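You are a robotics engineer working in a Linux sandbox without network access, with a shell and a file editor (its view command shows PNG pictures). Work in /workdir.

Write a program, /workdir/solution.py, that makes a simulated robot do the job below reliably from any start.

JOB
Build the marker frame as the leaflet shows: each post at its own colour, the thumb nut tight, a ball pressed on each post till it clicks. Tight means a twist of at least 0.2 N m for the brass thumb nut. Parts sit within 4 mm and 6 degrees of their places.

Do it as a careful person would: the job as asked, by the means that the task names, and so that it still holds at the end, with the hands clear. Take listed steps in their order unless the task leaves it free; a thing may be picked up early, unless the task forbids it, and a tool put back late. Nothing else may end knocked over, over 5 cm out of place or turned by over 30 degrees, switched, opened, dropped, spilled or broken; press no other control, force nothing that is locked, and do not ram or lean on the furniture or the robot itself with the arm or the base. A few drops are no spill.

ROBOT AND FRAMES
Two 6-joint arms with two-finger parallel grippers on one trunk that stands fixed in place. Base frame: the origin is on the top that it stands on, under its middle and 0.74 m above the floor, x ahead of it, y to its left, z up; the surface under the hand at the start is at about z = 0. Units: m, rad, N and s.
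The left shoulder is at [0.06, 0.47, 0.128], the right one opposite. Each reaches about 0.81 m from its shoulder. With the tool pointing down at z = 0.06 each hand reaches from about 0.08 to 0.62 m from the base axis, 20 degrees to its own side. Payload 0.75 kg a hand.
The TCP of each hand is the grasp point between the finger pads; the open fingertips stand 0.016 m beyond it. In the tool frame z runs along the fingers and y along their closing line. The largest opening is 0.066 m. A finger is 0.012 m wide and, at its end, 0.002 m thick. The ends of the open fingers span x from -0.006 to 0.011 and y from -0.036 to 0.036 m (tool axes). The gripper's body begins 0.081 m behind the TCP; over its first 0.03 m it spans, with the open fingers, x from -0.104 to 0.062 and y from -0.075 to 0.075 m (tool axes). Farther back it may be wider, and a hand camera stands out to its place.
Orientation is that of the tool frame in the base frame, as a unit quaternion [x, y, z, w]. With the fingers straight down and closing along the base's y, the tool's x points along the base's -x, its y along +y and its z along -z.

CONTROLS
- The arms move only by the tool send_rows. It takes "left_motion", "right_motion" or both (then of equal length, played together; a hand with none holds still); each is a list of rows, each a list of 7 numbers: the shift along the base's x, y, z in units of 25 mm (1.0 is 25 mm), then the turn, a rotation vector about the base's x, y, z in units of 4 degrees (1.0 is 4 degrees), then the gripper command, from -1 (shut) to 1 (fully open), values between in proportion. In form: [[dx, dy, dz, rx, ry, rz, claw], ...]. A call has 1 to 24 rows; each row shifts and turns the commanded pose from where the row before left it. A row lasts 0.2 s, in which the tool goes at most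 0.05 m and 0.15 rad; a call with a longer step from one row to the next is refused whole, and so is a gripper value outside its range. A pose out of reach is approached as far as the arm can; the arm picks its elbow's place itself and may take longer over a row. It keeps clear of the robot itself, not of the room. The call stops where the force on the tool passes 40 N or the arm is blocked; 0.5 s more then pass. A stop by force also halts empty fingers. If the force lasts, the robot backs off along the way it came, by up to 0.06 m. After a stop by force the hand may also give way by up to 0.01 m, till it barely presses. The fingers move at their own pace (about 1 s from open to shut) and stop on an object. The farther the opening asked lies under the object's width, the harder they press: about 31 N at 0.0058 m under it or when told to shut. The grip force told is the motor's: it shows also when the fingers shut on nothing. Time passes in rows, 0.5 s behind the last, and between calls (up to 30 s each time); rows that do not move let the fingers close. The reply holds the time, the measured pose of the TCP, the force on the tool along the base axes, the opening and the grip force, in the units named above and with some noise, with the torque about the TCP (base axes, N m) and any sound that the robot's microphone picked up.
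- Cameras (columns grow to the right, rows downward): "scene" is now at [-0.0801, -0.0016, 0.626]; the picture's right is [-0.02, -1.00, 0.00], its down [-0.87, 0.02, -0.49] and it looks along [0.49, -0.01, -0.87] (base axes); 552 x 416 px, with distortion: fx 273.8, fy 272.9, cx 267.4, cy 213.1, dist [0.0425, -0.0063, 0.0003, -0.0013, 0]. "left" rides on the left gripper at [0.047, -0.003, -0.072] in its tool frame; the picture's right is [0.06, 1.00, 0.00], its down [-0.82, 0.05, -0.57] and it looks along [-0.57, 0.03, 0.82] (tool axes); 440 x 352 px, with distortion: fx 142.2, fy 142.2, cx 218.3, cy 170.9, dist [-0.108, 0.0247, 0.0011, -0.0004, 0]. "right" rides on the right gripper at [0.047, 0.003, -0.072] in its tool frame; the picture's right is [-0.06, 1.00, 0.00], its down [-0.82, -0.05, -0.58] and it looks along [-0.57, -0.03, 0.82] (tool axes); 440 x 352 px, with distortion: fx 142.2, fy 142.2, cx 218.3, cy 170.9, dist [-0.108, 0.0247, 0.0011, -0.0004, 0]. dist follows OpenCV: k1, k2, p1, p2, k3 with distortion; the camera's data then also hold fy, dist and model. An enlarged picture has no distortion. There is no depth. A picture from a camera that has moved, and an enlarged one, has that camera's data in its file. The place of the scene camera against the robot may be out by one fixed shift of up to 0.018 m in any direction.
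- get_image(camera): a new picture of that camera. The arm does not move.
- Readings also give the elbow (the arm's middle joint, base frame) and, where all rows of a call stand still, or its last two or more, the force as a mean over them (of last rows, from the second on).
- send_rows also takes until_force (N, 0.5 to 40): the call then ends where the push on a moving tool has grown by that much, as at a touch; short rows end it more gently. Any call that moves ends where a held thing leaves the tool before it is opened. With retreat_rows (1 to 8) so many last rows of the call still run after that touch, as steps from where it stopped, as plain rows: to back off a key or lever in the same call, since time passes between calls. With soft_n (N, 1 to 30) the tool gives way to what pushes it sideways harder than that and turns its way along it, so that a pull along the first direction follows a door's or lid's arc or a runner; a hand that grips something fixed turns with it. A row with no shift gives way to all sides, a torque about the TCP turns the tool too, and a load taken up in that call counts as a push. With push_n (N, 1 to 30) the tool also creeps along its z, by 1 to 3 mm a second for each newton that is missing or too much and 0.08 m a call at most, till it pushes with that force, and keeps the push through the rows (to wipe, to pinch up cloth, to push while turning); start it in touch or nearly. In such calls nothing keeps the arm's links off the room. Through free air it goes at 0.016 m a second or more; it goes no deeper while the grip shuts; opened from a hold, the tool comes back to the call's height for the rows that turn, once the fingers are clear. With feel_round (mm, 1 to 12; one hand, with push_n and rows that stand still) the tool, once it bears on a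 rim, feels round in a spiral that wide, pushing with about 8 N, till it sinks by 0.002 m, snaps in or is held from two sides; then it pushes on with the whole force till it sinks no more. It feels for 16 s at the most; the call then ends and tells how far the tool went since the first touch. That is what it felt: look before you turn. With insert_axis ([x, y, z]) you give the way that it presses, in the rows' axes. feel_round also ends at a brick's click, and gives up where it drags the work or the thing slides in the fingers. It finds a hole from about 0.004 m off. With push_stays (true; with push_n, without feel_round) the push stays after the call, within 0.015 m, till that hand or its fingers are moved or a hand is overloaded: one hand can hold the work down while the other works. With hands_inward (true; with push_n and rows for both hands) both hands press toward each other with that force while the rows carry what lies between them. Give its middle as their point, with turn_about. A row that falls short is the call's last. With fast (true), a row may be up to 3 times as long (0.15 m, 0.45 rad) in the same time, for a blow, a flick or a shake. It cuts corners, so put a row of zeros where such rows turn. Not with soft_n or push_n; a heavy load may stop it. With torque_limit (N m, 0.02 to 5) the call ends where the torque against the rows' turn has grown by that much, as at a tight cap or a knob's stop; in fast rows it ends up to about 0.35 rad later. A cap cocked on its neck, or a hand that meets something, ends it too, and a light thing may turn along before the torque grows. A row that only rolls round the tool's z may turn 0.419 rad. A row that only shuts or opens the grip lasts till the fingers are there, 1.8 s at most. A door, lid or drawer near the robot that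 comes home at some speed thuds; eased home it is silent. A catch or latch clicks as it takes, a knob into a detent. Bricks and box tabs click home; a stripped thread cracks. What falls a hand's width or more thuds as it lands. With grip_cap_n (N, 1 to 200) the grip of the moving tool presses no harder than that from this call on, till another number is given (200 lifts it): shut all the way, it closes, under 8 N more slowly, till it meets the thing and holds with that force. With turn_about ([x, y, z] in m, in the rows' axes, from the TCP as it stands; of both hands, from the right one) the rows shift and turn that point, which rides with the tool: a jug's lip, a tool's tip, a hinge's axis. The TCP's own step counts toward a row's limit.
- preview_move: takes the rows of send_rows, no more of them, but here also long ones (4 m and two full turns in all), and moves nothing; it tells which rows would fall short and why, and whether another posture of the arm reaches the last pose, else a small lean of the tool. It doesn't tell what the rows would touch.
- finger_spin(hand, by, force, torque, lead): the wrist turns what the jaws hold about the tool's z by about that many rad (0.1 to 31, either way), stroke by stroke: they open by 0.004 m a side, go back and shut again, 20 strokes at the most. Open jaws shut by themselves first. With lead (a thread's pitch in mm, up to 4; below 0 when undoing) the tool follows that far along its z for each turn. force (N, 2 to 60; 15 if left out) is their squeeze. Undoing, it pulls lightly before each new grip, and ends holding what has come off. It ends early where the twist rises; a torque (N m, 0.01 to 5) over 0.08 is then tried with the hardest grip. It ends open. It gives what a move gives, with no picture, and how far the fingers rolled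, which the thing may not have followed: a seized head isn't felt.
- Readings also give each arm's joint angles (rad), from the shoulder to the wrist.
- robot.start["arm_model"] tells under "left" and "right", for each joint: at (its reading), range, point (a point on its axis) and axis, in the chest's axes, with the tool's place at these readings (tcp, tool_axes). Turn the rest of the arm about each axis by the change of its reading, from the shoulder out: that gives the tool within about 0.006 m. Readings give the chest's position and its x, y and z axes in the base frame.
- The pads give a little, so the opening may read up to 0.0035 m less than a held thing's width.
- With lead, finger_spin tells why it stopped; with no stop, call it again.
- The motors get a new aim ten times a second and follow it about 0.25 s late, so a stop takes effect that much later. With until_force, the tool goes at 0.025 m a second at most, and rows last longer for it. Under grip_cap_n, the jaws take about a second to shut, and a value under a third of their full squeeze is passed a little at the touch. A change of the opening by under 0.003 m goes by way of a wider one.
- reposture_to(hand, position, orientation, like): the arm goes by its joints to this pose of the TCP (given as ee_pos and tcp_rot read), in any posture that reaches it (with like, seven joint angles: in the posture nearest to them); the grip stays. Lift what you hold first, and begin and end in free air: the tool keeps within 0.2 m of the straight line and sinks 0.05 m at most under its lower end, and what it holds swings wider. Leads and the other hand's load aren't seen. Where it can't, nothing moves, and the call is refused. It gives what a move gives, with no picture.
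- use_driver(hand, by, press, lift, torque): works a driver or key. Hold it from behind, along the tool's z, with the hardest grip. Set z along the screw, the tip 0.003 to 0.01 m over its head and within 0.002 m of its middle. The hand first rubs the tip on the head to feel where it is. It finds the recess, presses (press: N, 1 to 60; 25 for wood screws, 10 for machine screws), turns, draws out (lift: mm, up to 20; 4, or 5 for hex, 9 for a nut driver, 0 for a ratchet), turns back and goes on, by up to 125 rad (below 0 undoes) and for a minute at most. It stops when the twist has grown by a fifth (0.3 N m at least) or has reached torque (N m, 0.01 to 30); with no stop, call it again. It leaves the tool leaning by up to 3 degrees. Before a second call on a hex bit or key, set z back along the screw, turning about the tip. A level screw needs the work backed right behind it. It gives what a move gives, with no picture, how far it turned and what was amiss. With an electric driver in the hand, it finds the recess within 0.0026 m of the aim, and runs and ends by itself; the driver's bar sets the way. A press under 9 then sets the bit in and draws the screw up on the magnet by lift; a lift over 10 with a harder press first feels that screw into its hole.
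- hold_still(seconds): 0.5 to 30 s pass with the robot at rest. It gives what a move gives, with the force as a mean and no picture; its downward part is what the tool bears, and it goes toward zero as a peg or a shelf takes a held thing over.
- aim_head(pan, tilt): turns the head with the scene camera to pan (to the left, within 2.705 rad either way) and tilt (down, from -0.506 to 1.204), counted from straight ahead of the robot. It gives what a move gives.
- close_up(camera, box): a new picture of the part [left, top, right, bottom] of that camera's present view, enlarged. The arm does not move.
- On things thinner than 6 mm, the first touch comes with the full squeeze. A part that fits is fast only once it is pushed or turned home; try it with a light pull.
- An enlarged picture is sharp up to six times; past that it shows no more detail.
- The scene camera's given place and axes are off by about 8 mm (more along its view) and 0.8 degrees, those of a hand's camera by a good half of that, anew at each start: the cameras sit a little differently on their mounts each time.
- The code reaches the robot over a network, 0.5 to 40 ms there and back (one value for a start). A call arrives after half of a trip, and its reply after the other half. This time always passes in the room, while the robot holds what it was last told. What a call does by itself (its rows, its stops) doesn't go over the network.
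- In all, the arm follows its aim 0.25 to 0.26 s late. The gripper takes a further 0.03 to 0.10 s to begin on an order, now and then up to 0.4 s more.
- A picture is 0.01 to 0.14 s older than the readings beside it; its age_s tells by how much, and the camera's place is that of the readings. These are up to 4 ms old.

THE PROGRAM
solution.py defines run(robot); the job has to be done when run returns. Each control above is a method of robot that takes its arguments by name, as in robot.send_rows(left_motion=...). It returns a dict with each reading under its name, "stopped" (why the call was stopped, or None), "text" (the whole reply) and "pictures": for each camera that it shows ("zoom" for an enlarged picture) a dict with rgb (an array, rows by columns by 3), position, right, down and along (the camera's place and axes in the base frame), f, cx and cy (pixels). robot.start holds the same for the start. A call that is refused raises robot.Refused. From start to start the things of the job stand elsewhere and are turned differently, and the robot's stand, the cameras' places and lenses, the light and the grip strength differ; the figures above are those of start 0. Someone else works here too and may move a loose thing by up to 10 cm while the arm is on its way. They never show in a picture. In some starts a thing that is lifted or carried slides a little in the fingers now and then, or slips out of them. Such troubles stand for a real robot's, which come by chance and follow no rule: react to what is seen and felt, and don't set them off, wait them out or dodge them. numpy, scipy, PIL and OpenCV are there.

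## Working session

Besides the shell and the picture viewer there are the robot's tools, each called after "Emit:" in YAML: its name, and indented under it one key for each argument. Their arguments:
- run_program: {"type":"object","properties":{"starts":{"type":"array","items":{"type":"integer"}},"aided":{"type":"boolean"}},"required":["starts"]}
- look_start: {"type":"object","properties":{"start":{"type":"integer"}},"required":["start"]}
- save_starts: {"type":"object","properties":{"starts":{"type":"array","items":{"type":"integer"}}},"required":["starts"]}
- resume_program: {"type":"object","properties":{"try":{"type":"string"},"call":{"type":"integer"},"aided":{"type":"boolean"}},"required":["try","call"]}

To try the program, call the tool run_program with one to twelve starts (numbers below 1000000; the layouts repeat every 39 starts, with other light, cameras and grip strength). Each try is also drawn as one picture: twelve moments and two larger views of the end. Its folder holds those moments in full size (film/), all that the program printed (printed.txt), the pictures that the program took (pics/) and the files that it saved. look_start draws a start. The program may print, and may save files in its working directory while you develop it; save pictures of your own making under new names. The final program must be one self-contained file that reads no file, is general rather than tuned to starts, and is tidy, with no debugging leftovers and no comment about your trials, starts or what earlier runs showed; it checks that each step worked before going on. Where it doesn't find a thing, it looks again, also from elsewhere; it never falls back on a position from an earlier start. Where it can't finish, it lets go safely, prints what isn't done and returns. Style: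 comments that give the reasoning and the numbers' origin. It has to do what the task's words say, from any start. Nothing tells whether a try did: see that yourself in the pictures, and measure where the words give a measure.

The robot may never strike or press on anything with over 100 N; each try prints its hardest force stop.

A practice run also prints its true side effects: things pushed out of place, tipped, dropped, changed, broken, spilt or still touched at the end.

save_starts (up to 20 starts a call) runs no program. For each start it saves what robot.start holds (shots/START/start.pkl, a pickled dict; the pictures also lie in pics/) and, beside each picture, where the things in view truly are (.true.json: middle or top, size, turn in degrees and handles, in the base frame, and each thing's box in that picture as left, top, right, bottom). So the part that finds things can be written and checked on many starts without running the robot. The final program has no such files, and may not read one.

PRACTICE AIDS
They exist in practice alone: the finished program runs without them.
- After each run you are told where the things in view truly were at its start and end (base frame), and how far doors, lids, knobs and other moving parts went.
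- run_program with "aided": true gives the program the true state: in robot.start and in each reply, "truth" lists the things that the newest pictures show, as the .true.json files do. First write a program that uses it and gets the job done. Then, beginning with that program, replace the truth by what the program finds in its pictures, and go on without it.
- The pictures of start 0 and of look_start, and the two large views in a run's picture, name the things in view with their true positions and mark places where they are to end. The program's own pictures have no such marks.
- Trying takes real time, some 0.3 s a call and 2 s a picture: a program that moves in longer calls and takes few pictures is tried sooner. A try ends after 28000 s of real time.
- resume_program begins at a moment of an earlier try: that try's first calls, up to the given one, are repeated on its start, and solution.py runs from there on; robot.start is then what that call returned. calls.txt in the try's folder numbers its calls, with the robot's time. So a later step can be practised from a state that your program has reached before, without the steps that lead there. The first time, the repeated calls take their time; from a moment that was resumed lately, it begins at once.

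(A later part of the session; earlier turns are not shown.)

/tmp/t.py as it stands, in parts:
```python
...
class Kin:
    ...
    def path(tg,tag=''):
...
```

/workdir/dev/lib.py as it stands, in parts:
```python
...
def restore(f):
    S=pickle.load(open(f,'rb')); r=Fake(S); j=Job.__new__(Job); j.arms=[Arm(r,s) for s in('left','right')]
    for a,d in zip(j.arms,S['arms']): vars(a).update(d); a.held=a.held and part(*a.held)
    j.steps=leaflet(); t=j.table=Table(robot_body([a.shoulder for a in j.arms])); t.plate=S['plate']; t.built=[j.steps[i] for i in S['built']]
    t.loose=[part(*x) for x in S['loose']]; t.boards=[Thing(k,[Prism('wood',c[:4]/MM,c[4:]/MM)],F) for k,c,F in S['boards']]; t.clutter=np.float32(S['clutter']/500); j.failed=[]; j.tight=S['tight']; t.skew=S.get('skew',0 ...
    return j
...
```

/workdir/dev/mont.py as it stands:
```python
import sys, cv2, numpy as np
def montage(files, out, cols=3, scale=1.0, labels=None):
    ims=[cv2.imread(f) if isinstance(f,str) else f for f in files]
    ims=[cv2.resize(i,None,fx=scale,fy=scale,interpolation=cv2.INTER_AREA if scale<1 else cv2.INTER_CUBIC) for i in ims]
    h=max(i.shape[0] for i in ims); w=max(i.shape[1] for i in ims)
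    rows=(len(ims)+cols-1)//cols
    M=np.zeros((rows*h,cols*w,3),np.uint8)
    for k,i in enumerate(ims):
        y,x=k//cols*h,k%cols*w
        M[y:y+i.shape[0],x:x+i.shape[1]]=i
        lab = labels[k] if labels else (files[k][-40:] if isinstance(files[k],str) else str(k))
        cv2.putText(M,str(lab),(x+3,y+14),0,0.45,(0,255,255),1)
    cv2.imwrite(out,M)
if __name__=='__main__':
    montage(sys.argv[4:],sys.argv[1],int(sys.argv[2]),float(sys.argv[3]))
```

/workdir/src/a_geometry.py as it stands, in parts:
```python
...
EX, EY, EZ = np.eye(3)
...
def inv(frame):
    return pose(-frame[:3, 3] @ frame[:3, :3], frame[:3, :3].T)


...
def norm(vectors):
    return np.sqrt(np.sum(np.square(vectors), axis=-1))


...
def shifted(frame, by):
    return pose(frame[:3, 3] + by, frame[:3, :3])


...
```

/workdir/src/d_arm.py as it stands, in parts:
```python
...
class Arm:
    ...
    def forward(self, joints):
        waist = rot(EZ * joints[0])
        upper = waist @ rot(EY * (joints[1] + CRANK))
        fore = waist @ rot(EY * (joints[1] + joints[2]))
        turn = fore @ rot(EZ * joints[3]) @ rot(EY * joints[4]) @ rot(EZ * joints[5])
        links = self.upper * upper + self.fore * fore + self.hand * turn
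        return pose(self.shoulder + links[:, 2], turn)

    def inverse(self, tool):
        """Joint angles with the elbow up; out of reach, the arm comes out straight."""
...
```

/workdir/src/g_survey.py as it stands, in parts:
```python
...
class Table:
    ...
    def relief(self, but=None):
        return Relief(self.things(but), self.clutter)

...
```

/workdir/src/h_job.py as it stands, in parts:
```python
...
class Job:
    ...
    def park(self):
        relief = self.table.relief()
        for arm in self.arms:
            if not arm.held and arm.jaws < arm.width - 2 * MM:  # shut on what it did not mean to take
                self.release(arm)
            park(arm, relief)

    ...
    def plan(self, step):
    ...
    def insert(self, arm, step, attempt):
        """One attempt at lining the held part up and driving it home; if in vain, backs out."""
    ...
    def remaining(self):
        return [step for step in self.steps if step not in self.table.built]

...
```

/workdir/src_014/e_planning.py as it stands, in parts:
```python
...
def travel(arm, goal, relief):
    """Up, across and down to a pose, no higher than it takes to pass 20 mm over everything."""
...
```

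```bash
cd /workdir/runs && for s in 41 51 53 60 63 65 69 71 72; do echo "== $s"; grep "held w" 024_start$s/log.txt | awk '{printf "%s ", $6}'; echo; grep "torque_limit" 024_start$s/log.txt | cut -c1-230 | tail -n 4; grep -c torque_limit 024_start$s/log.txt; done
```

```text
== 41
33.0 32.8 32.8 33.2 32.4 33.2 33.4 33.5 32.2 33.6 32.6 32.9 33.1 33.4 32.9 32.4 
 991 #825  {'torque_limit': 0.12} F [2.4, -5.0, 3.5] T [0.21, 0.07, 0.01] w 0.0245 []
1004 #836  {'torque_limit': 0.12} F [-1.5, 2.2, -0.9] T [-0.16, -0.01, -0.21] w 0.0245 ['stopped in row 3 (left hand): the torque grew by the amount asked; the commanded pose is now the measured one']
1018 #851  {'torque_limit': 0.35} F [-5.3, 9.5, -0.4] T [-0.15, -0.3, 0.21] w 0.0245 []
1032 #864  {'torque_limit': 0.22} F [-1.8, 2.7, -1.2] T [-0.18, -0.21, -0.05] w 0.0245 ['stopped in row 8 (left hand): the torque grew by the amount asked; the commanded pose is now the measured one']
11
== 51
33.2 32.7 32.5 33.0 33.6 32.2 33.5 33.3 33.0 32.9 33.2 32.9 33.2 33.5 33.1 33.6 
 851 #821  {'torque_limit': 0.12} F [1.8, -2.7, 9.0] T [0.16, 0.15, 0.05] w 0.0244 []
 863 #832  {'torque_limit': 0.12} F [2.4, -1.4, 0.4] T [0.14, 0.22, -0.26] w 0.0244 ['stopped in row 3 (left hand): the torque grew by the amount asked; the commanded pose is now the measured one']
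 876 #847  {'torque_limit': 0.35} F [-3.9, 0.2, 4.1] T [-0.08, -0.3, 0.35] w 0.0244 []
 888 #859  {'torque_limit': 0.22} F [1.4, -2.4, 2.0] T [0.02, 0.18, -0.02] w 0.0244 ['stopped in row 7 (left hand): the torque grew by the amount asked; the commanded pose is now the measured one']
10
== 53
24.1 23.7 24.5 23.4 24.2 24.2 24.1 24.2 23.8 24.2 24.1 23.7 24.0 24.2 23.8 23.9 23.5 24.0 
1222 #1146  {'torque_limit': 0.22} F [0.4, -1.0, 3.2] T [0.06, 0.02, 0.14] w 0.0252 []
1236 #1161  {'torque_limit': 0.12} F [0.8, -1.8, 4.0] T [-0.13, -0.06, -0.04] w 0.0245 ['stopped in row 2 (left hand): the torque grew by the amount asked; the commanded pose is now the measured one']
1248 #1175  {'torque_limit': 0.35} F [-5.0, 4.7, -0.2] T [-0.08, -0.31, 0.06] w 0.0248 []
1262 #1187  {'torque_limit': 0.22} F [-0.1, 0.9, 0.2] T [-0.09, -0.08, -0.07] w 0.0245 ['stopped in row 11 (left hand): the torque grew by the amount asked; the commanded pose is now the measured one']
13
== 60
24.0 24.2 24.0 24.0 23.6 23.5 23.4 23.7 24.1 24.1 23.9 23.4 24.0 24.1 24.2 23.9 
 946 #888  {'torque_limit': 0.12} F [1.5, -3.1, 9.4] T [0.16, 0.05, 0.02] w 0.0248 []
 958 #898  {'torque_limit': 0.12} F [1.4, -1.3, 2.1] T [0.11, 0.06, -0.23] w 0.0244 ['stopped in row 9 (left hand): the torque grew by the amount asked; the commanded pose is now the measured one']
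 967 #908  {'torque_limit': 0.35} F [-0.2, -1.0, 3.7] T [0.11, -0.19, 0.1] w 0.0246 []
 980 #921  {'torque_limit': 0.22} F [0.3, 0.8, 0.4] T [-0.11, 0.12, -0.09] w 0.0244 ['stopped in row 10 (left hand): the torque grew by the amount asked; the commanded pose is now the measured one']
10
== 63
32.8 32.7 32.7 33.7 33.2 32.9 33.2 32.9 32.5 33.5 33.0 33.4 32.7 33.2 33.2 
 828 #732  {'torque_limit': 0.12} F [0.3, -3.5, 10.0] T [0.17, 0.02, 0.03] w 0.0249 []
 839 #742  {'torque_limit': 0.12} F [1.7, -3.2, 2.7] T [0.07, 0.02, -0.26] w 0.0243 ['stopped in row 4 (left hand): the torque grew by the amount asked; the commanded pose is now the measured one']
 851 #755  {'torque_limit': 0.35} F [0.1, -3.5, 5.2] T [0.19, 0.04, 0.37] w 0.0248 []
 862 #766  {'torque_limit': 0.22} F [2.5, -1.7, 2.3] T [0.16, 0.03, -0.03] w 0.0243 ['stopped in row 5 (left hand): the torque grew by the amount asked; the commanded pose is now the measured one']
10
== 65
32.7 32.9 32.8 33.0 32.9 33.3 32.7 33.1 32.8 32.9 32.8 32.7 33.1 33.0 33.0 33.0 
 850 #809  {'torque_limit': 0.12} F [0.3, -0.9, 10.1] T [0.25, 0.18, -0.02] w 0.0248 []
 861 #819  {'torque_limit': 0.12} F [-0.7, 0.6, -0.8] T [-0.07, -0.02, -0.2] w 0.0244 ['stopped in row 3 (left hand): the torque grew by the amount asked; the commanded pose is now the measured one']
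 872 #831  {'torque_limit': 0.35} F [-1.4, -1.2, 3.1] T [-0.08, -0.22, 0.09] w 0.0246 []
 884 #842  {'torque_limit': 0.22} F [1.7, -2.2, 1.9] T [0.05, 0.29, -0.06] w 0.0244 ['stopped in row 11 (left hand): the torque grew by the amount asked; the commanded pose is now the measured one']
10
== 69
32.9 32.5 33.3 33.2 33.2 33.4 32.8 33.1 33.0 32.9 33.2 32.5 33.2 32.9 33.6 33.4 
 901 #814  {'torque_limit': 0.12} F [1.1, -5.4, 7.5] T [0.23, 0.01, 0.01] w 0.0244 []
 912 #824  {'torque_limit': 0.12} F [-0.4, 1.0, 0.6] T [-0.02, 0.1, -0.26] w 0.0241 ['stopped in row 3 (left hand): the torque grew by the amount asked; the commanded pose is now the measured one']
 925 #839  {'torque_limit': 0.35} F [-1.6, 5.9, 0.1] T [-0.14, -0.24, 0.12] w 0.0248 []
 935 #850  {'torque_limit': 0.22} F [-0.2, 2.5, -0.7] T [-0.22, 0.02, -0.22] w 0.0248 ['stopped in row 3 (left hand): the torque grew by the amount asked; the commanded pose is now the measured one']
10
== 71
31.2 30.3 31.2 31.3 30.8 31.1 31.4 30.7 31.1 31.5 31.8 30.9 31.5 30.7 30.8 31.5 
 922 #810  {'torque_limit': 0.12} F [1.4, -2.7, 7.6] T [0.03, 0.01, 0.09] w 0.0245 []
 934 #820  {'torque_limit': 0.12} F [1.2, -2.4, -0.3] T [0.17, 0.24, -0.3] w 0.0245 ['stopped in row 3 (left hand): the torque grew by the amount asked; the commanded pose is now the measured one']
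 948 #835  {'torque_limit': 0.35} F [-3.6, 4.4, 0.0] T [-0.1, -0.25, 0.31] w 0.0248 []
 958 #846  {'torque_limit': 0.22} F [1.6, 0.0, -0.7] T [-0.1, 0.19, -0.04] w 0.0245 ['stopped in row 4 (left hand): the torque grew by the amount asked; the commanded pose is now the measured one']
10
== 72
33.1 33.2 32.9 32.8 33.0 33.0 33.0 32.9 33.5 32.6 32.9 32.7 32.8 33.2 33.2 
 811 #731  {'torque_limit': 0.12} F [4.2, 8.7, 7.7] T [-0.16, 0.21, 0.06] w 0.0247 []
 828 #745  {'torque_limit': 0.12} F [3.5, 9.1, 7.4] T [-0.23, 0.29, 0.04] w 0.025 []
 840 #756  {'torque_limit': 0.12} F [0.1, 2.5, 0.3] T [-0.18, -0.05, -0.34] w 0.0242 ['stopped in row 3 (right hand): the torque grew by the amount asked; the commanded pose is now the measured one']
 854 #771  {'torque_limit': 0.35} F [-1.5, -1.5, 0.0] T [-0.16, -0.15, -0.15] w 0.0245 ['stopped in row 2 (right hand): the torque grew by the amount asked; the commanded pose is now the measured one']
9
```

```bash
cd /workdir/runs && tail -n 22 024_start41/log.txt | cut -c1-260; tail -n 25 024_start41/calls.txt; ls 024_start41/s*.pkl 024_start39/s*.pkl | tr '\n' ' '
```

```text
1194 #994  take ball[  69 -157   17] t1 sup 0.87 n 139 [-0.2 -0.6  1.1  0.5 -0.8  0. ] o194
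1198 #999  same sup 0.88 n 76
1198 #999  check_hold ball[  70 -159   42] t1 sup 0.86 n 74 [0.3 0.4 0.5 0.2 0.1 0. ] o195
1198 #999  held w 22.3 32.4 [ 0.7  0.  -0.   0.2 -0.  -0. ]
1204 #1003  same sup 0.72 n 59
1204 #1003  check_hold ball[280 -44 223] t3 sup 0.73 n 56 [ 1.3  2.8 -2.6 -3.2 -0.4  0. ] o196
1204 #1003  sight_seat plate[290  46   0] t0 sup 0.79 n 707 [ 0.3  0.1  0.  -0.2 -0.4 -0. ] o197
1204 #1003  measure_skew bar[289  46  84] t0 sup 0.57 n 82 [-0.   0.2  0.2 -0.1  0.1 -0.1] o198
1204 #1003  skew 0.3
1208 #1009  same sup 0.82 n 77
1208 #1009  check_hold ball[279 -48 214] t0 sup 0.83 n 79 [ 0.3  0.4  0.7  0.3  0.4 -0. ] o199
1208 #1009  sight_seat plate[289  46   0] t0 sup 0.80 n 636 [-0.2  0.2  0.4 -0.   0.1  0.1] o200
1208 #1009  measure_skew bar[289  46  85] t0 sup 0.65 n 84 [-0.1  0.   0.2 -0.1  0.  -0.1] o201
1208 #1009  skew 0.2
1213 #1015  mouth [ 0.1 -0.2  5.3 -0.   0.2 -0. ] 2.8
1216 #1016  {'push_n': 8} F [2.9, 5.4, 10.3] T [-0.25, 0.02, -0.03] w 0.0227 ['heard: snap']
1218 #1017  {'push_n': 1} F [1.7, 1.9, 7.0] T [-0.29, 0.08, -0.03] w 0.0227 []
1218 #1017  home True [ 0.6 -1.2 -1.4  0.9 -0.2  0. ]
1230 #1029  survey plate[289  45   0] t0 tray[ 269 -211    0] t0 rack[237 295   0] t0 ball[110  26  12] t72
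1230 #1029  o202
1230 #1029  PLAN ball on the yellow post at (-58, 0) mm on the bar left cost 3.4 ball[110  26  12] t72 lean 47 
1246 #1034  take ball[108  27  16] t0 sup 0.92 n 73 [ -2.2   0.1   4.  -72.    0.   -0. ] o203
1014 1212.1 s send_rows
1015 1213.2 s send_rows
1016 1215.8 s send_rows
1017 1218.3 s send_rows
1018 1220.0 s send_rows
1019 1221.6 s send_rows
1020 1226.9 s send_rows
1021 1229.7 s send_rows
1022 1229.7 s close_up
1023 1229.7 s close_up
1024 1229.8 s close_up
1025 1229.8 s close_up
1026 1229.8 s close_up
1027 1229.9 s close_up
1028 1229.9 s close_up
1029 1230.0 s close_up
1030 1236.7 s send_rows
1031 1239.6 s send_rows
1032 1244.7 s send_rows
1033 1245.8 s hold_still
1034 1245.8 s close_up
1035 1248.0 s send_rows
1036 1252.4 s send_rows
1037 1253.1 s send_rows
1038 1253.8 s send_rows
024_start39/s0106.pkl 024_start39/s0173.pkl 024_start39/s0222.pkl 024_start39/s0272.pkl 024_start39/s0332.pkl 024_start39/s0381.pkl 024_start39/s0432.pkl 024_start39/s0478.pkl 024_start39/s0531.pkl 024_start39/s0585.pkl 024_start39/s0637.pkl 024_start39/s0693.pkl 024_start39/s0735.pkl 024_start39/s0776.pkl 024_start39/s0816.pkl 024_start39/s0856.pkl 024_start39/s0896.pkl 024_start39/s0936.pkl 024_start41/s0090.pkl 024_start41/s0135.pkl 024_start41/s0156.pkl 024_start41/s0209.pkl 024_start41/s0261.pkl 024_start41/s0312.pkl 024_start41/s0363.pkl 024_start41/s0411.pkl 024_start41/s0458.pkl 024_start41/s0502.pkl 024_start41/s0546.pkl 024_start41/s0594.pkl 024_start41/s0647.pkl 024_start41/s0683.pkl 024_start41/s0736.pkl 024_start41/s0880.pkl 024_start41/s0929.pkl 024_start41/s0984.pkl 024_start41/s1029.pkl 
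```

```bash
cd /workdir && ls runs/024_start41 | grep -v '^[os][0-9]' ; cp solution.py dev/sol_024.py; cat > solution.py <<'E'
def run(robot):
    print(robot.start['text'])
    print({k:v for k,v in robot.start.items() if k not in('pictures','text','arm_model','truth')})
    print(robot.hold_still(seconds=0.5)['text'])
E
```

```text
calls.txt
film
film.png
log.txt
pics
printed.txt
solution.py
```

Emit:
resume_program:
  try: "024_start39"
  call: 679

```text
start 39: the program ran to its end; ended at 737 s after 1 calls; force stops 0; side effects: mf nut is still touched; picture: runs/025_start39/film.png
truly, at the start (base frame, m): marker plate middle [0.311, 0.036, 0.055], turned -5.0 degrees; bubble level middle [0.412, 0.227, 0.009], turned 167.0 degrees; cross bar middle [0.394, -0.27, 0.015], turned 84.0 degrees; medium blue post middle [0.188, 0.253, 0.04], turned -74.0 degrees; short yellow post middle [0.175, 0.296, 0.03], turned -74.0 degrees; long red post middle [0.287, 0.234, 0.05], turned -74.0 degrees; medium blue post middle [0.274, 0.277, 0.04], turned -74.0 degrees; short yellow post middle [0.2, 0.209, 0.03], turned -74.0 degrees; long red post middle [0.262, 0.321, 0.05], turned -74.0 degrees; brass thumb nut middle [0.242, -0.372, 0.007], turned -90.0 degrees; marker ball middle [0.102, -0.083, 0.015], turned 171.0 degrees; marker ball middle [0.133, -0.221, 0.015], turned -135.0 degrees; marker ball middle [0.223, -0.296, 0.025], turned -156.0 degrees; marker ball middle [0.198, -0.071, 0.015], turned -87.0 degrees; marker ball middle [0.272, -0.226, 0.025], turned -113.0 degrees; marker ball middle [0.28, -0.309, 0.025], turned 69.0 degrees
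truly, at the end (base frame, m): marker plate middle [0.311, 0.036, 0.055], turned -5.0 degrees; bubble level middle [0.373, 0.03, 0.023], turned 57.0 degrees; cross bar middle [0.329, 0.034, 0.099], turned -5.0 degrees; medium blue post middle [0.315, 0.084, 0.05], turned -109.0 degrees; short yellow post middle [0.175, 0.296, 0.03], turned -74.0 degrees; long red post middle [0.287, 0.234, 0.05], turned -74.0 degrees; medium blue post middle [0.232, -0.005, 0.05], turned -93.0 degrees; short yellow post middle [0.381, -0.019, 0.04], turned -33.0 degrees; long red post middle [0.24, 0.091, 0.06], turned -94.0 degrees; brass thumb nut middle [0.311, 0.033, 0.118], turned 83.0 degrees; marker ball middle [0.315, 0.084, 0.094], turned -148.0 degrees; marker ball middle [0.133, -0.221, 0.015], turned -135.0 degrees; marker ball middle [0.223, -0.296, 0.025], turned -156.0 degrees; marker ball middle [0.24, 0.091, 0.114], turned -78.0 degrees; marker ball middle [0.381, -0.019, 0.074], turned -73.0 degrees; marker ball middle [0.232, -0.005, 0.094], turned 140.0 degrees
_rot: [0.835, -0.548, -0.039, 0.026]
right_ft_force: [-0.4, -0.2, -0.3]
right_wrist_torque: [-0.13, 0.13, 0.02]
right_gripper_width: 0.0249
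right_grasp_force: 32.7
right_joint angles: [1.077, 1.019, 0.0, 0.22, 0.089, 1.948, -0.873]
right_elbow: [0.1961, -0.218, 0.2349]
right hand out of reach, approached as far as the arm can: row 3 (row 3: the arm is stretched; short by 0.002 m and 0.07 rad)
right joints allow a turn about the tool's z of: [3.84, -2.094]
chest position: [-0.0001, -0.0001, 0.1279]
chest axes: [[1.0, 0.0, 0.0], [0.0, 1.0, 0.0], [0.0, 0.0, 1.0]]
head pan, tilt: [-0.066, 1.131]
{'stopped': None, 'time': 735.9, 'left_ee_pos': [0.1759, 0.6965, 0.2515], 'left_tcp_rot': [-0.547, 0.837, 0.022, 0.007], 'left_ft_force': [-0.5, -0.8, -0.5], 'left_wrist_torque': [0.01, -0.05, 0.02], 'left_gripper_width': 0.0365, 'left_grasp_force': 0.1, 'left_joint angles': [-1.073, -0.365, 0.0, 1.864, -0.033, 1.609, 0.082], 'left_elbow': [0.035, 0.4249, 0.4301], 'right_ee_pos': [0.3114, 0.0318, 0.1338], 'right_tcp_rot': [0.835, -0.548, -0.039, 0.026], 'right_ft_force': [-0.4, -0.2, -0.3], 'right_wrist_torque': [-0.13, 0.13, 0.02], 'right_gripper_width': 0.0249, 'right_grasp_force': 32.7, 'right_joint angles': [1.077, 1.019, 0.0, 0.22, 0.089, 1.948, -0.873], 'right_elbow': [0.1961, -0.218, 0.2349], 'right hand out of reach, approached as far as the arm can': 'row 3 (row 3: the arm is stretched; short by 0.002 m and 0.07 rad)', "right joints allow a turn about the tool's z of": [3.84, -2.094], 'chest position': [-0.0001, -0.0001, 0.1279], 'chest axes': [[1.0, 0.0, 0.0], [0.0, 1.0, 0.0], [0.0, 0.0, 1.0]], 'head pan, tilt': [-0.066, 1.131]}
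time: 736.9
left_ee_pos: [0.1759, 0.6965, 0.2515]
left_tcp_rot: [-0.547, 0.837, 0.022, 0.007]
left_ft_force: [-0.3, 0.0, 0.3]
left_mean force: [0.18, -0.07, 0.09]
left_wrist_torque: [-0.03, 0.0, -0.01]
left_gripper_width: 0.0365
left_grasp_force: 0.0
left_joint angles: [-1.073, -0.365, 0.0, 1.864, -0.033, 1.609, 0.082]
left_elbow: [0.035, 0.4249, 0.4301]
right_ee_pos: [0.3119, 0.0329, 0.1343]
right_tcp_rot: [0.834, -0.55, -0.039, 0.023]
right_ft_force: [0.2, 0.3, 0.3]
right_mean force: [0.6, 0.44, -0.36]
right_wrist_torque: [-0.16, 0.12, 0.0]
right_gripper_width: 0.0249
right_grasp_force: 33.3
right_joint angles: [1.077, 1.021, 0.0, 0.213, 0.089, 1.946, -0.869]
right_elbow: [0.196, -0.2172, 0.234]
chest position: [-0.0001, -0.0001, 0.1279]
chest axes: [[1.0, 0.0, 0.0], [0.0, 1.0, 0.0], [0.0, 0.0, 1.0]]
head pan, tilt: [-0.066, 1.131]
```

```bash
cd /workdir && cat > solution.py <<'E'
import numpy as np
def run(robot):
    def show(r):
        print(r['time'], r['right_ee_pos'], r['right_joint angles'], r['stopped'], [l for l in r['text'].split('\n') if 'short' in l or 'reach' in l])
    show(robot.start)
    d=np.array([0.25,0.5,0]); d/=np.linalg.norm(d)
    row=lambda v:[*map(float,v),0,0,0,-1]
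    show(robot.send_rows(right_motion=[row(-0.2*d+[0,0,1])]*2))
    show(robot.send_rows(right_motion=[row(-d)]*2))
    show(robot.send_rows(right_motion=[row(1.9*d)]*6))
    show(robot.send_rows(right_motion=[row(0*d)]*2))
    show(robot.send_rows(right_motion=[row(-d)]*2))
    r=robot.preview_move(right_motion=[row(1.9*d)]*6)
    print({k:v for k,v in r.items() if k!='pictures'})
    r=robot.preview_move(right_motion=[row(-d)]*2)
    print({k:v for k,v in r.items() if k!='pictures'})
E
```

```text
(no output)
```

Emit:
resume_program:
  try: "024_start39"
  call: 679

```text
start 39: the program ran to its end; ended at 741 s after 7 calls; force stops 0; side effects: mf nut is still touched; picture: runs/026_start39/film.png
truly, at the start (base frame, m): marker plate middle [0.311, 0.036, 0.055], turned -5.0 degrees; bubble level middle [0.412, 0.227, 0.009], turned 167.0 degrees; cross bar middle [0.394, -0.27, 0.015], turned 84.0 degrees; medium blue post middle [0.188, 0.253, 0.04], turned -74.0 degrees; short yellow post middle [0.175, 0.296, 0.03], turned -74.0 degrees; long red post middle [0.287, 0.234, 0.05], turned -74.0 degrees; medium blue post middle [0.274, 0.277, 0.04], turned -74.0 degrees; short yellow post middle [0.2, 0.209, 0.03], turned -74.0 degrees; long red post middle [0.262, 0.321, 0.05], turned -74.0 degrees; brass thumb nut middle [0.242, -0.372, 0.007], turned -90.0 degrees; marker ball middle [0.102, -0.083, 0.015], turned 171.0 degrees; marker ball middle [0.133, -0.221, 0.015], turned -135.0 degrees; marker ball middle [0.223, -0.296, 0.025], turned -156.0 degrees; marker ball middle [0.198, -0.071, 0.015], turned -87.0 degrees; marker ball middle [0.272, -0.226, 0.025], turned -113.0 degrees; marker ball middle [0.28, -0.309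, 0.025], turned 69.0 degrees
truly, at the end (base frame, m): marker plate middle [0.311, 0.036, 0.055], turned -5.0 degrees; bubble level middle [0.373, 0.03, 0.023], turned 57.0 degrees; cross bar middle [0.329, 0.034, 0.099], turned -5.0 degrees; medium blue post middle [0.315, 0.084, 0.05], turned -109.0 degrees; short yellow post middle [0.175, 0.296, 0.03], turned -74.0 degrees; long red post middle [0.287, 0.234, 0.05], turned -74.0 degrees; medium blue post middle [0.232, -0.005, 0.05], turned -93.0 degrees; short yellow post middle [0.381, -0.019, 0.04], turned -33.0 degrees; long red post middle [0.24, 0.091, 0.06], turned -94.0 degrees; brass thumb nut middle [0.29, -0.009, 0.123], turned 84.0 degrees; marker ball middle [0.315, 0.084, 0.094], turned -148.0 degrees; marker ball middle [0.133, -0.221, 0.015], turned -135.0 degrees; marker ball middle [0.223, -0.296, 0.025], turned -156.0 degrees; marker ball middle [0.24, 0.091, 0.114], turned -78.0 degrees; marker ball middle [0.381, -0.019, 0.074], turned -73.0 degrees; marker ball middle [0.232, -0.005, 0.094], turned 140.0 degrees
735.9 [0.3114, 0.0318, 0.1338] [1.077, 1.019, 0.0, 0.22, 0.089, 1.948, -0.873] None ['right hand out of reach, approached as far as the arm can: row 3 (row 3: the arm is stretched; short by 0.002 m and 0.07 rad)']
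736.6 [0.3104, 0.0295, 0.1381] [1.077, 0.99, 0.0, 0.264, 0.087, 1.937, -0.869] None ['right hand out of reach, approached as far as the arm can: row 1 (row 1: the arm is stretched; short by 0.017 m and 0.0 rad)']
737.6 [0.2868, -0.0134, 0.1378] [1.077, 0.602, 0.0, 0.984, 0.084, 1.602, -0.899] None []
738.8 [0.31, 0.0297, 0.1433] [1.077, 0.974, 0.0, 0.276, 0.087, 1.93, -0.869] None ['right hand out of reach, approached as far as the arm can: row 2 (row 2: the arm is stretched; short by 0.043 m and 0.0 rad)']
739.7 [0.3106, 0.0305, 0.1452] [1.079, 0.974, 0.0, 0.269, 0.087, 1.93, -0.869] None []
740.8 [0.2873, -0.0115, 0.1369] [1.077, 0.611, 0.0, 0.972, 0.086, 1.606, -0.897] None []
{'stopped': None, 'text': 'right hand would fall short: row 2, 3, 4, 5, 6 (row 2: the arm is stretched; short by 0.045 m and 0.0 rad; no clear posture reaches the last pose from here)', 'right hand would fall short': 'row 2, 3, 4, 5, 6 (row 2: the arm is stretched; short by 0.045 m and 0.0 rad; no clear posture reaches the last pose from here)'}
{'stopped': None, 'text': 'every row is in reach', 'every row is in reach': ''}
```

```bash
cd /workdir && cat > dev/q1.py <<'E'
import sys; sys.path.insert(0,'dev')
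from lib import *
j=restore('runs/024_start41/s1029.pkl')
step=j.remaining()[0]
m=j.plan(step)
arm=m.arm
g=m.thing.frame@inv(m.held.frame)
print(m.cost, g[:3,3], g[:3,2], arm.inverse(g), arm.limits.T)
paths=[]
def follow(path):
    paths.append(path); arm.joints=arm.aim=path[-1]-arm.offsets
arm.follow=follow
arm.jaws=0.039
travel(arm, shifted(g,EZ*0.045), j.table.relief())
park(arm,j.table.relief())
np.set_printoptions(precision=2,suppress=True)
for p in paths:
    print()
    for q in p: print(q, arm.forward(q)[:3,3]*1000)
E
cat dev/lib.py | head -60; python3 dev/q1.py
```

```text
import glob,pickle,sys,time
for _f in sorted(glob.glob('/workdir/src/[a-y]*.py')): exec(compile(open(_f).read(),_f,'exec'))
np.set_printoptions(precision=2,suppress=True,linewidth=200)
from mont import montage
def draw(view,things,others=(),scale=2,im=None):
    if im is None: im=cv2.resize(np.uint8(np.clip(view.rgb[:,:,::-1],0,255)),None,fx=scale,fy=scale,interpolation=cv2.INTER_CUBIC)
    for t in things:
        o=Outline(view,t,[x for x in [*things,*others] if x is not t])
        if not len(o.points): continue
        o.search(4); off,w=o.match(np.zeros(len(o.points)),1.0)
        for p,a,b in zip(o.pixels,off,w):
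            cv2.circle(im,tuple(np.int32(np.round(((p+.5)*scale-.5)*16))),int(max(16,scale*7)),(0,255,0) if b>.08 and abs(a)<1.2 else (255,0,255),-1,cv2.LINE_AA,4)
    return im
def refine(groups,build,P,free,doubt=doubts(5,5,5,5),iters=5,sig=1.0,others=None,reach=4,verbose=True):
    """groups: list of [views, frame]; joint refinement of size parameters."""
    P=dict(P)
    for it in range(iters):
        H=np.eye(len(free))/sig**2; b=np.zeros(len(free)); ss=[];sup=[]
        S0=build(P); Sd=[build({**P,k:P[k]+1e-4}) for k in free]
        for g in groups:
            for v in g[0]:
                if not hasattr(v,'m0'): v.m0=v.middle.copy()
                v.middle=v.m0+[P.get('ox',0),P.get('oy',0)]
            oth=g[2] if len(g)>2 else ()
            f=Fit(g[0],Thing('x',S0,g[1]),doubt,oth); g[1]=f.thing.frame; sup.append(f.support)
            A=[];B=[];r=[];W=[]
            for v in g[0]:
                o=Outline(v,Thing('x',S0,g[1]),oth); od=[Outline(v,Thing('x',S,g[1]),oth) for S in Sd]
                if not len(o.points) or any(len(d.points)!=len(o.points) for d in od): continue
                o.search(reach); off,w=o.match(np.zeros(len(o.points)),reach/2.5 if it<2 else .8)
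                J=np.array([np.sum((d.pixels-o.pixels)*o.normals,1)/1e-4 for d in od]).T
                for i,k in enumerate(('ox','oy')):
                    if k in free: J[:,free.index(k)]=o.normals[:,i]
                A.append(o.slopes(g[1][:3,3])*doubt);B.append(J);r.append(off);W.append(w)
            if not A: continue
            A,B,r,W=np.vstack(A),np.vstack(B),np.concatenate(r),np.concatenate(W)
            Ai=np.linalg.inv((A.T*W)@A+np.eye(6)); C=(B.T*W)@A
            H+=(B.T*W)@B-C@Ai@C.T; b+=(B.T*W)@r-C@Ai@((A.T*W)@r); ss.append(np.sqrt((W*r*r).sum()/W.sum()))
        for k,d in zip(free,np.linalg.solve(H,b)): P[k]+=d
    print('rms %.3f support %.2f min %.2f'%(np.mean(ss),np.mean(sup),np.min(sup)),' '.join('%s=%.2f(%.2f)'%(k,P[k],s*.4) for k,s in zip(free,np.sqrt(np.diag(np.linalg.inv(H))))))
    return P

import json
def loadpic(f):
    p=json.load(open(f[:-4]+'.json')); p['rgb']=cv2.imread(f)[:,:,::-1].copy(); return p
def truth(s):
    T=json.load(open(glob.glob(f'/workdir/shots/{s%39}/pics/*scene*.true.json')[0])); return T if isinstance(T,list) else T['things']
U=doubts(1,1,1,1)
NAMES={'bubble level':'level','long red post':'red','marker ball':'ball','brass thumb nut':'nut','cross bar':'bar','medium blue post':'blue','short yellow post':'yellow','marker plate':'plate'}
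MID={'level':9,'red':46,'blue':36,'yellow':26,'ball':-2.5,'nut':7,'bar':15,'plate':55}
def mid(t): return apply(t.frame,MID[t.kind]*MM*EZ+(t.kind=='bar')*.0187*EX)
def brief(t): return '%s%s t%.0f'%(t.kind,np.int32(np.round(t.place*1000)),tilt(t.frame)/DEG)
class Fake:
    def __init__(s,S): s.start={**S['start'],'pictures':{k:{**p,'rgb':np.zeros((352,440,3) if k in('left','right') else (416,552,3),np.uint8)} for k,p in S['cam'].items()}}
def restore(f):
    S=pickle.load(open(f,'rb')); r=Fake(S); j=Job.__new__(Job); j.arms=[Arm(r,s) for s in('left','right')]
    for a,d in zip(j.arms,S['arms']): vars(a).update(d); a.held=a.held and part(*a.held)
    j.steps=leaflet(); t=j.table=Table(robot_body([a.shoulder for a in j.arms])); t.plate=S['plate']; t.built=[j.steps[i] for i in S['built']]
    t.loose=[part(*x) for x in S['loose']]; t.boards=[Thing(k,[Prism('wood',c[:4]/MM,c[4:]/MM)],F) for k,c,F in S['boards']]; t.clutter=np.float32(S['clutter']/500); j.failed=[]; j.tight=S['tight']; t.skew=S.get('skew',0); j.bar,j.nut=j.steps[9:11]
    return j
3.4308458189040802 [0.11 0.02 0.02] [ 0.    0.42 -0.91] [-1.48  0.78  1.12  0.04  1.67  0.09] [[-3.05 -1.82  0.03 -3.05 -1.83 -3.05]
 [ 3.05  1.22  3.11  3.05  2.2   3.05]]

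[ 1.1  -0.37  1.86 -0.01  1.64  0.01] [173.23 691.96 252.71]
[ 1.1  -0.36  1.86  0.    1.64 -0.  ] [172.59 693.46 250.  ]
[ 1.   -0.36  1.86  0.    1.64 -0.  ] [194.17 681.21 250.  ]
[ 0.91 -0.36  1.86  0.    1.64 -0.  ] [214.43 666.88 250.  ]
[ 0.81 -0.36  1.86  0.    1.64 -0.  ] [233.16 650.61 250.  ]
[ 0.71 -0.36  1.86  0.    1.64 -0.  ] [250.2  632.57 250.  ]
[ 0.61 -0.36  1.86  0.    1.64 -0.  ] [265.36 612.92 250.  ]
[ 0.51 -0.36  1.86  0.    1.64 -0.  ] [278.49 591.87 250.  ]
[ 0.41 -0.36  1.86  0.    1.64 -0.  ] [289.48 569.62 250.  ]
[ 0.31 -0.36  1.86  0.    1.64 -0.  ] [298.21 546.4  250.  ]
[ 0.21 -0.36  1.86  0.    1.64 -0.  ] [304.59 522.42 250.  ]
[ 0.11 -0.36  1.86  0.    1.64 -0.  ] [308.56 497.92 250.  ]
[ 0.01 -0.36  1.86  0.    1.64 -0.  ] [310.08 473.16 250.  ]
[-0.09 -0.36  1.86  0.    1.64 -0.  ] [309.14 448.36 250.  ]
[-0.19 -0.36  1.86  0.    1.64 -0.  ] [305.75 423.78 250.  ]
[-0.29 -0.36  1.86  0.    1.64 -0.  ] [299.94 399.66 250.  ]
[-0.39 -0.36  1.86  0.    1.64 -0.  ] [291.77 376.23 250.  ]
[-0.48 -0.36  1.86  0.    1.64 -0.  ] [281.31 353.73 250.  ]
[-0.58 -0.36  1.86  0.    1.64 -0.  ] [268.68 332.37 250.  ]
[-0.68 -0.36  1.86  0.    1.64 -0.  ] [253.99 312.38 250.  ]
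[-0.78 -0.36  1.86  0.    1.64 -0.  ] [237.39 293.93 250.  ]
[-0.88 -0.36  1.86  0.    1.64 -0.  ] [219.04 277.23 250.  ]
[-0.98 -0.36  1.86  0.    1.64 -0.  ] [199.13 262.42 250.  ]
[-1.08 -0.36  1.86  0.    1.64 -0.  ] [177.85 249.66 250.  ]
[-1.18 -0.36  1.86  0.    1.64 -0.  ] [155.4  239.08 250.  ]
[-1.28 -0.36  1.86  0.    1.64 -0.  ] [132.02 230.77 250.  ]
[-1.38 -0.36  1.86  0.    1.64  0.  ] [107.93 224.82 250.  ]
[-1.48 -0.36  1.86  0.    1.64  0.  ] [ 83.37 221.29 250.  ]
[-1.48 -0.24  1.72  0.01  1.71  0.01] [ 86.95 195.46 261.38]
[-1.48 -0.12  1.58  0.01  1.78  0.03] [ 90.5  169.61 268.87]
[-1.48 -0.    1.43  0.02  1.86  0.04] [ 93.95 144.22 272.47]
[-1.48  0.12  1.29  0.02  1.93  0.05] [ 97.25 119.78 272.25]
[-1.48  0.24  1.14  0.03  2.    0.07] [100.33  96.77 268.33]
[-1.48  0.36  1.    0.04  2.08  0.08] [103.14  75.65 260.88]
[-1.48  0.48  0.85  0.04  2.15  0.09] [105.61  56.84 250.15]
[-1.48  0.59  0.71  0.05  2.22  0.11] [107.71  40.74 236.41]
[-1.48  0.71  0.57  0.05  2.29  0.12] [109.37  27.7  220.  ]
[-1.48  0.68  0.69  0.05  2.2   0.11] [109.46  26.71 200.7 ]
[-1.48  0.67  0.78  0.05  2.13  0.11] [109.55  25.71 181.39]
[-1.48  0.67  0.85  0.04  2.06  0.11] [109.65  24.72 162.09]
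[-1.48  0.67  0.91  0.04  2.    0.1 ] [109.74  23.72 142.78]
[-1.48  0.68  0.96  0.04  1.94  0.1 ] [109.83  22.73 123.48]
[-1.48  0.69  1.    0.04  1.89  0.1 ] [109.92  21.73 104.18]
[-1.48  0.71  1.03  0.04  1.83  0.1 ] [110.02  20.74  84.87]
[-1.48  0.73  1.06  0.04  1.79  0.09] [110.11  19.74  65.57]

[-1.48  0.71  1.03  0.04  1.83  0.1 ] [110.02  20.74  84.87]
[-1.48  0.69  1.    0.04  1.89  0.1 ] [109.92  21.73 104.18]
[-1.48  0.68  0.96  0.04  1.94  0.1 ] [109.83  22.73 123.48]
[-1.48  0.67  0.91  0.04  2.    0.1 ] [109.74  23.72 142.78]
[-1.48  0.67  0.85  0.04  2.06  0.11] [109.65  24.72 162.09]
[-1.48  0.67  0.78  0.05  2.13  0.11] [109.55  25.71 181.39]
[-1.48  0.68  0.69  0.05  2.2   0.11] [109.46  26.71 200.7 ]
[-1.48  0.71  0.57  0.05  2.29  0.12] [109.37  27.7  220.  ]
[-1.48  0.59  0.71  0.05  2.22  0.11] [107.71  40.74 236.41]
[-1.48  0.48  0.85  0.04  2.15  0.09] [105.61  56.84 250.15]
[-1.48  0.36  1.    0.04  2.08  0.08] [103.14  75.65 260.88]
[-1.48  0.24  1.14  0.03  2.    0.07] [100.33  96.77 268.33]
[-1.48  0.12  1.29  0.02  1.93  0.05] [ 97.25 119.78 272.25]
[-1.48 -0.    1.43  0.02  1.86  0.04] [ 93.95 144.22 272.47]
[-1.48 -0.12  1.58  0.01  1.78  0.03] [ 90.5  169.61 268.87]
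[-1.48 -0.24  1.72  0.01  1.71  0.01] [ 86.95 195.46 261.38]
[-1.48 -0.36  1.86  0.    1.64  0.  ] [ 83.37 221.29 250.  ]
[-1.38 -0.36  1.86  0.    1.64  0.  ] [107.9  224.81 250.  ]
[-1.28 -0.36  1.86  0.    1.64  0.  ] [131.95 230.75 250.  ]
[-1.18 -0.36  1.86  0.    1.64  0.  ] [155.3  239.03 250.  ]
[-1.08 -0.36  1.86  0.    1.64  0.  ] [177.71 249.59 250.  ]
[-0.98 -0.36  1.86  0.    1.64  0.  ] [198.96 262.31 250.  ]
[-0.88 -0.36  1.86  0.    1.64  0.  ] [218.86 277.08 250.  ]
[-0.78 -0.36  1.86  0.    1.64  0.  ] [237.19 293.74 250.  ]
[-0.68 -0.36  1.86  0.    1.64  0.  ] [253.79 312.13 250.  ]
[-0.59 -0.36  1.86  0.    1.64  0.  ] [268.48 332.08 250.  ]
[-0.49 -0.36  1.86  0.    1.64  0.  ] [281.13 353.38 250.  ]
[-0.39 -0.36  1.86  0.    1.64  0.  ] [291.61 375.83 250.  ]
[-0.29 -0.36  1.86  0.    1.64  0.  ] [299.81 399.21 250.  ]
[-0.19 -0.36  1.86  0.    1.64  0.  ] [305.66 423.28 250.  ]
[-0.09 -0.36  1.86  0.    1.64  0.  ] [309.1  447.82 250.  ]
[ 0.01 -0.36  1.86  0.    1.64  0.  ] [310.09 472.57 250.  ]
[ 0.11 -0.36  1.86  0.    1.64  0.  ] [308.63 497.3  250.  ]
[ 0.21 -0.36  1.86  0.    1.64  0.  ] [304.72 521.77 250.  ]
[ 0.31 -0.36  1.86  0.    1.64  0.  ] [298.42 545.73 250.  ]
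[ 0.41 -0.36  1.86  0.    1.64  0.  ] [289.77 568.94 250.  ]
[ 0.51 -0.36  1.86  0.    1.64  0.  ] [278.87 591.19 250.  ]
[ 0.6  -0.36  1.86  0.    1.64  0.  ] [265.82 612.25 250.  ]
[ 0.7  -0.36  1.86  0.    1.64  0.  ] [250.75 631.91 250.  ]
[ 0.8  -0.36  1.86  0.    1.64  0.  ] [233.81 649.99 250.  ]
[ 0.9  -0.36  1.86  0.    1.64  0.  ] [215.16 666.3  250.  ]
[ 1.   -0.36  1.86  0.    1.64  0.  ] [194.99 680.68 250.  ]
[ 1.1  -0.36  1.86  0.    1.64  0.  ] [173.5 693.  250. ]
[ 1.1  -0.36  1.86 -0.    1.64  0.  ] [173.5 693.  250. ]
[ 1.1  -0.36  1.86 -0.    1.64  0.  ] [173.5 693.  250. ]
```

```bash
cd /workdir && cat > solution.py <<'E'
import numpy as np
def run(robot):
    print(robot.start['text'])
E
```

```text
(no output)
```

Emit:
resume_program:
  try: "024_start41"
  call: 1035

```text
start 41: the program ran to its end; ended at 1248 s after 0 calls; force stops 0; side effects: none; picture: runs/027_start41/film.png
truly, at the start (base frame, m): marker plate middle [0.286, 0.047, 0.055], turned -95.0 degrees; bubble level middle [0.363, 0.238, 0.009], turned -103.0 degrees; cross bar middle [0.419, -0.196, 0.015], turned -72.0 degrees; medium blue post middle [0.19, 0.303, 0.04], turned -80.0 degrees; short yellow post middle [0.182, 0.347, 0.03], turned -80.0 degrees; long red post middle [0.286, 0.275, 0.05], turned -80.0 degrees; medium blue post middle [0.278, 0.319, 0.04], turned -80.0 degrees; short yellow post middle [0.198, 0.259, 0.03], turned -80.0 degrees; long red post middle [0.27, 0.363, 0.05], turned -80.0 degrees; brass thumb nut middle [0.195, -0.327, 0.013], turned 175.0 degrees; marker ball middle [0.105, 0.026, 0.015], turned 20.0 degrees; marker ball middle [0.065, -0.156, 0.015], turned 115.0 degrees; marker ball middle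 [0.099, -0.27, 0.015], turned -152.0 degrees; marker ball middle [0.27, -0.132, 0.025], turned -93.0 degrees; marker ball middle [0.267, -0.182, 0.025], turned -93.0 degrees; marker ball middle [0.264, -0.232, 0.025], turned -93.0 degrees
truly, at the end (base frame, m): marker plate middle [0.286, 0.047, 0.055], turned -95.0 degrees; bubble level middle [0.28, -0.015, 0.023], turned 159.0 degrees; cross bar middle [0.284, 0.028, 0.099], turned -95.0 degrees; medium blue post middle [0.245, 0.126, 0.05], turned -100.0 degrees; short yellow post middle [0.291, 0.104, 0.122], turned 156.0 degrees; long red post middle [0.341, 0.117, 0.06], turned -56.0 degrees; medium blue post middle [0.333, 0.042, 0.05], turned -25.0 degrees; short yellow post middle [0.231, -0.024, 0.04], turned -85.0 degrees; long red post middle [0.276, -0.048, 0.142], turned 153.0 degrees; marker ball middle [0.105, 0.026, 0.015], turned 20.0 degrees; marker ball middle [0.341, 0.117, 0.114], turned -67.0 degrees; marker ball middle [0.333, 0.042, 0.094], turned -97.0 degrees; marker ball middle [0.231, -0.024, 0.074], turned -38.0 degrees; flat sieve middle [0.28, -0.57, 0.02], turned -90.0 degrees; sieve rest middle [0.28, -0.558, 0.007], turned -90.0 degrees; fine filter middle [0.41, -0.655, 0.03], turned -90.0 degrees
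time: 1248.0
left_ee_pos: [0.1123, 0.0301, 0.1933]
left_tcp_rot: [0.686, 0.691, 0.156, -0.163]
left_ft_force: [-1.8, 15.8, -5.2]
left_wrist_torque: [-0.2, -0.11, -0.01]
left_gripper_width: 0.0396
left_grasp_force: 0.0
left_joint angles: [1.468, 0.677, 0.0, 0.733, -0.042, 2.187, -0.113]
left_elbow: [0.0839, 0.2369, 0.3249]
left hand out of reach, approached as far as the arm can: row 7 (row 7: joint 5 at its end (1 is at the shoulder); short by 0.006 m and 0.0 rad)
right_ee_pos: [0.1752, -0.6841, 0.2505]
right_tcp_rot: [0.518, 0.855, 0.028, 0.007]
right_ft_force: [0.3, -0.8, -0.2]
right_wrist_torque: [0.02, 0.01, 0.02]
right_gripper_width: 0.0367
right_grasp_force: 0.1
right_joint angles: [-1.122, -0.368, 0.0, 1.871, 0.054, 1.66, -0.028]
right_elbow: [0.037, -0.4229, 0.429]
left joints allow a turn about the tool's z of: [2.793, -3.142]
chest position: [0.0001, 0.0002, 0.1278]
chest axes: [[1.0, 0.0, 0.0], [0.0, 1.0, 0.0], [0.0, 0.0, 1.0]]
head pan, tilt: [0.005, 1.127]
```

```bash
cd /workdir && cat runs/027_start41/printed.txt; grep -n -A40 "PLAN ball on the red" runs/024_start48/log.txt | cut -c1-220 | head -50
```

```text
time: 1248.0
left_ee_pos: [0.1123, 0.0301, 0.1933]
left_tcp_rot: [0.686, 0.691, 0.156, -0.163]
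left_ft_force: [-1.8, 15.8, -5.2]
left_wrist_torque: [-0.2, -0.11, -0.01]
left_gripper_width: 0.0396
left_grasp_force: 0.0
left_joint angles: [1.468, 0.677, 0.0, 0.733, -0.042, 2.187, -0.113]
left_elbow: [0.0839, 0.2369, 0.3249]
left hand out of reach, approached as far as the arm can: row 7 (row 7: joint 5 at its end (1 is at the shoulder); short by 0.006 m and 0.0 rad)
right_ee_pos: [0.1752, -0.6841, 0.2505]
right_tcp_rot: [0.518, 0.855, 0.028, 0.007]
right_ft_force: [0.3, -0.8, -0.2]
right_wrist_torque: [0.02, 0.01, 0.02]
right_gripper_width: 0.0367
right_grasp_force: 0.1
right_joint angles: [-1.122, -0.368, 0.0, 1.871, 0.054, 1.66, -0.028]
right_elbow: [0.037, -0.4229, 0.429]
left joints allow a turn about the tool's z of: [2.793, -3.142]
chest position: [0.0001, 0.0002, 0.1278]
chest axes: [[1.0, 0.0, 0.0], [0.0, 1.0, 0.0], [0.0, 0.0, 1.0]]
head pan, tilt: [0.005, 1.127]
126: 387 #354  PLAN ball on the red post at (-75, 48) mm on the plate left cost 0.1 ball[300 -10  28] t0 lean 12 
127- 403 #360  take ball[299 -11  28] t0 sup 0.90 n 57 [-0.8 -0.6 -0.1  0.   0.   0. ] o063
128- 406 #363  take ball[299 -11  27] t1 sup 0.93 n 138 [ 0.2 -0.2 -0.5 -0.3 -0.2  0. ] o064
129- 411 #368  same sup 0.49 n 45
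130- 411 #368  check_hold ball[302 -14  46] t1 sup 0.59 n 44 [ 1.6 -3.  -4.7 -0.3 -0.4  0. ] o065
131- 411 #368  held w 23.0 33.1 [-2.4 -0.1  4.7 -0.3 -0.4  0.1]
132- 417 #373  same sup 0.34 n 25
133- 417 #373  check_hold ball[260 177 136] t3 sup 0.51 n 40 [ 2.9 -3.3 -7.8 -0.   2.8 -0. ] o066
134- 417 #373  sight_seat plate[323 119   0] t0 sup 0.87 n 683 [-0.1 -0.9  0.  -0.2 -0.1 -0.2] o067
135- 420 #378  same sup 0.43 n 40
136- 420 #378  check_hold ball[260 178 124] t2 sup 0.49 n 45 [ 2.1 -2.3 -5.2 -1.3  1.9 -0. ] o068
137- 420 #378  sight_seat plate[323 119   0] t0 sup 0.87 n 655 [-0.1  0.3 -0.1  0.1  0.1  0.1] o069
138- 422 #381  mouth [ 0.   0.3  3.3 -0.3 -0.2  0. ] 3.5
139- 425 #382  {'push_n': 8} F [-0.6, 0.3, 9.2] T [-0.15, -0.16, -0.02] w 0.023 []
140- 427 #383  {'push_n': 14} F [0.9, -0.5, 17.0] T [-0.02, -0.07, -0.03] w 0.023 []
141- 429 #384  {'push_n': 20} F [-3.0, 5.7, 10.9] T [0.12, 0.08, 0.04] w 0.0223 []
142- 432 #385  {'push_n': 1} F [-2.7, 5.1, 5.0] T [0.14, 0.11, 0.02] w 0.0223 []
143- 432 #385  home False [ -1.8   3.7 -28.3   0.3   0.3  -0. ]
144- 435 #389  same sup 0.20 n 17
145- 435 #389  check_hold ball[260 176 126] t29 sup 0.38 n 27 [  2.5  -1.9  -2.6 -24.7 -17.    0. ] o070
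146- 439 #402  survey plate[323 120   0] t0 tray[296 -89   0] t0 rack[215 338   0] t0 bar[ 376 -104    8] t8 red[266 397   4] t1 nut[ 181 -262    0] t1 yellow[176 406   4] t0 ball[ 228 -134   28] t0 ball[ 114 -116   17] 
147- 439 #402  o071
148- 444 #406  same sup 0.19 n 15
149- 444 #406  check_hold ball[258 180 140] t25 sup 0.46 n 33 [  2.1  -1.1  -0.9 -20.6 -14.2   0.1] o072
150- 447 #418  survey plate[323 120   0] t0 tray[295 -89   0] t0 rack[215 338   0] t0 bar[ 376 -104    8] t8 red[266 397   4] t1 nut[ 181 -262    0] t1 yellow[176 406   4] t0 ball[ 228 -134   28] t0 ball[ 114 -116   17] 
151- 447 #418  o073
152- 454 #421  same sup 0.12 n 10
153- 454 #421  check_hold ball[ 63 170  33] t15 sup 0.42 n 29 [  3.1  -3.1  -4.8 -13.   -7.4  -0.1] o074
154- 459 #434  survey plate[323 120   0] t0 tray[296 -89   0] t0 bar[ 376 -104    8] t8 nut[ 181 -262    0] t1 ball[ 228 -134   28] t0 ball[ 114 -116   17] t0 ball[ 294 -111   27] t1 ball[297 -60  28] t0 ball[184  83  17
155- 459 #434  o075
156- 466 #438  same sup 0.23 n 18
157- 466 #438  check_hold ball[257 181 142] t5 sup 0.42 n 36 [ 0.9 -2.3 -2.  -0.8  4.6  0. ] o076
158- 468 #450  survey plate[323 120   0] t0 tray[295 -89   0] t0 rack[215 338   0] t0 bar[ 376 -104    8] t8 nut[ 181 -262    0] t1 ball[ 228 -134   28] t0 ball[ 114 -116   17] t0 ball[ 294 -111   27] t1 ball[297 -60  28
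159- 468 #450  o077
160- 476 #454  same sup 0.08 n 7
161- 476 #454  check_hold ball[ 65 169  33] t15 sup 0.35 n 25 [  2.4  -2.5  -3.3 -13.   -7.5   0. ] o078
162- 480 #466  survey plate[323 120   0] t0 tray[296 -89   0] t0 bar[ 376 -104    8] t8 nut[ 181 -262    0] t1 ball[ 228 -134   28] t0 ball[ 114 -116   17] t0 ball[ 294 -111   27] t1 ball[297 -60  28] t0 ball[184  83  17
163- 480 #466  o079
164- 487 #470  same sup 0.25 n 20
165- 487 #470  check_hold ball[257 180 142] t5 sup 0.45 n 37 [ 0.6 -1.7 -0.5  0.7  4.1  0. ] o080
166- 490 #482  survey plate[323 120   0] t0 tray[296 -89   0] t0 rack[215 338   0] t0 bar[ 376 -104    8] t8 nut[ 181 -262    0] t1 ball[ 228 -134   28] t0 ball[ 114 -116   17] t0 ball[ 294 -111   27] t1 ball[297 -60  28
```

```bash
cd /workdir && d=runs/024_start48; python3 dev/mont.py view/a.jpg 3 0.7 $d/o063*.jpg $d/o065*.jpg $d/o066*.jpg $d/o068*.jpg $d/o070*.jpg $d/o074*.jpg
```

```text
(no output)
```

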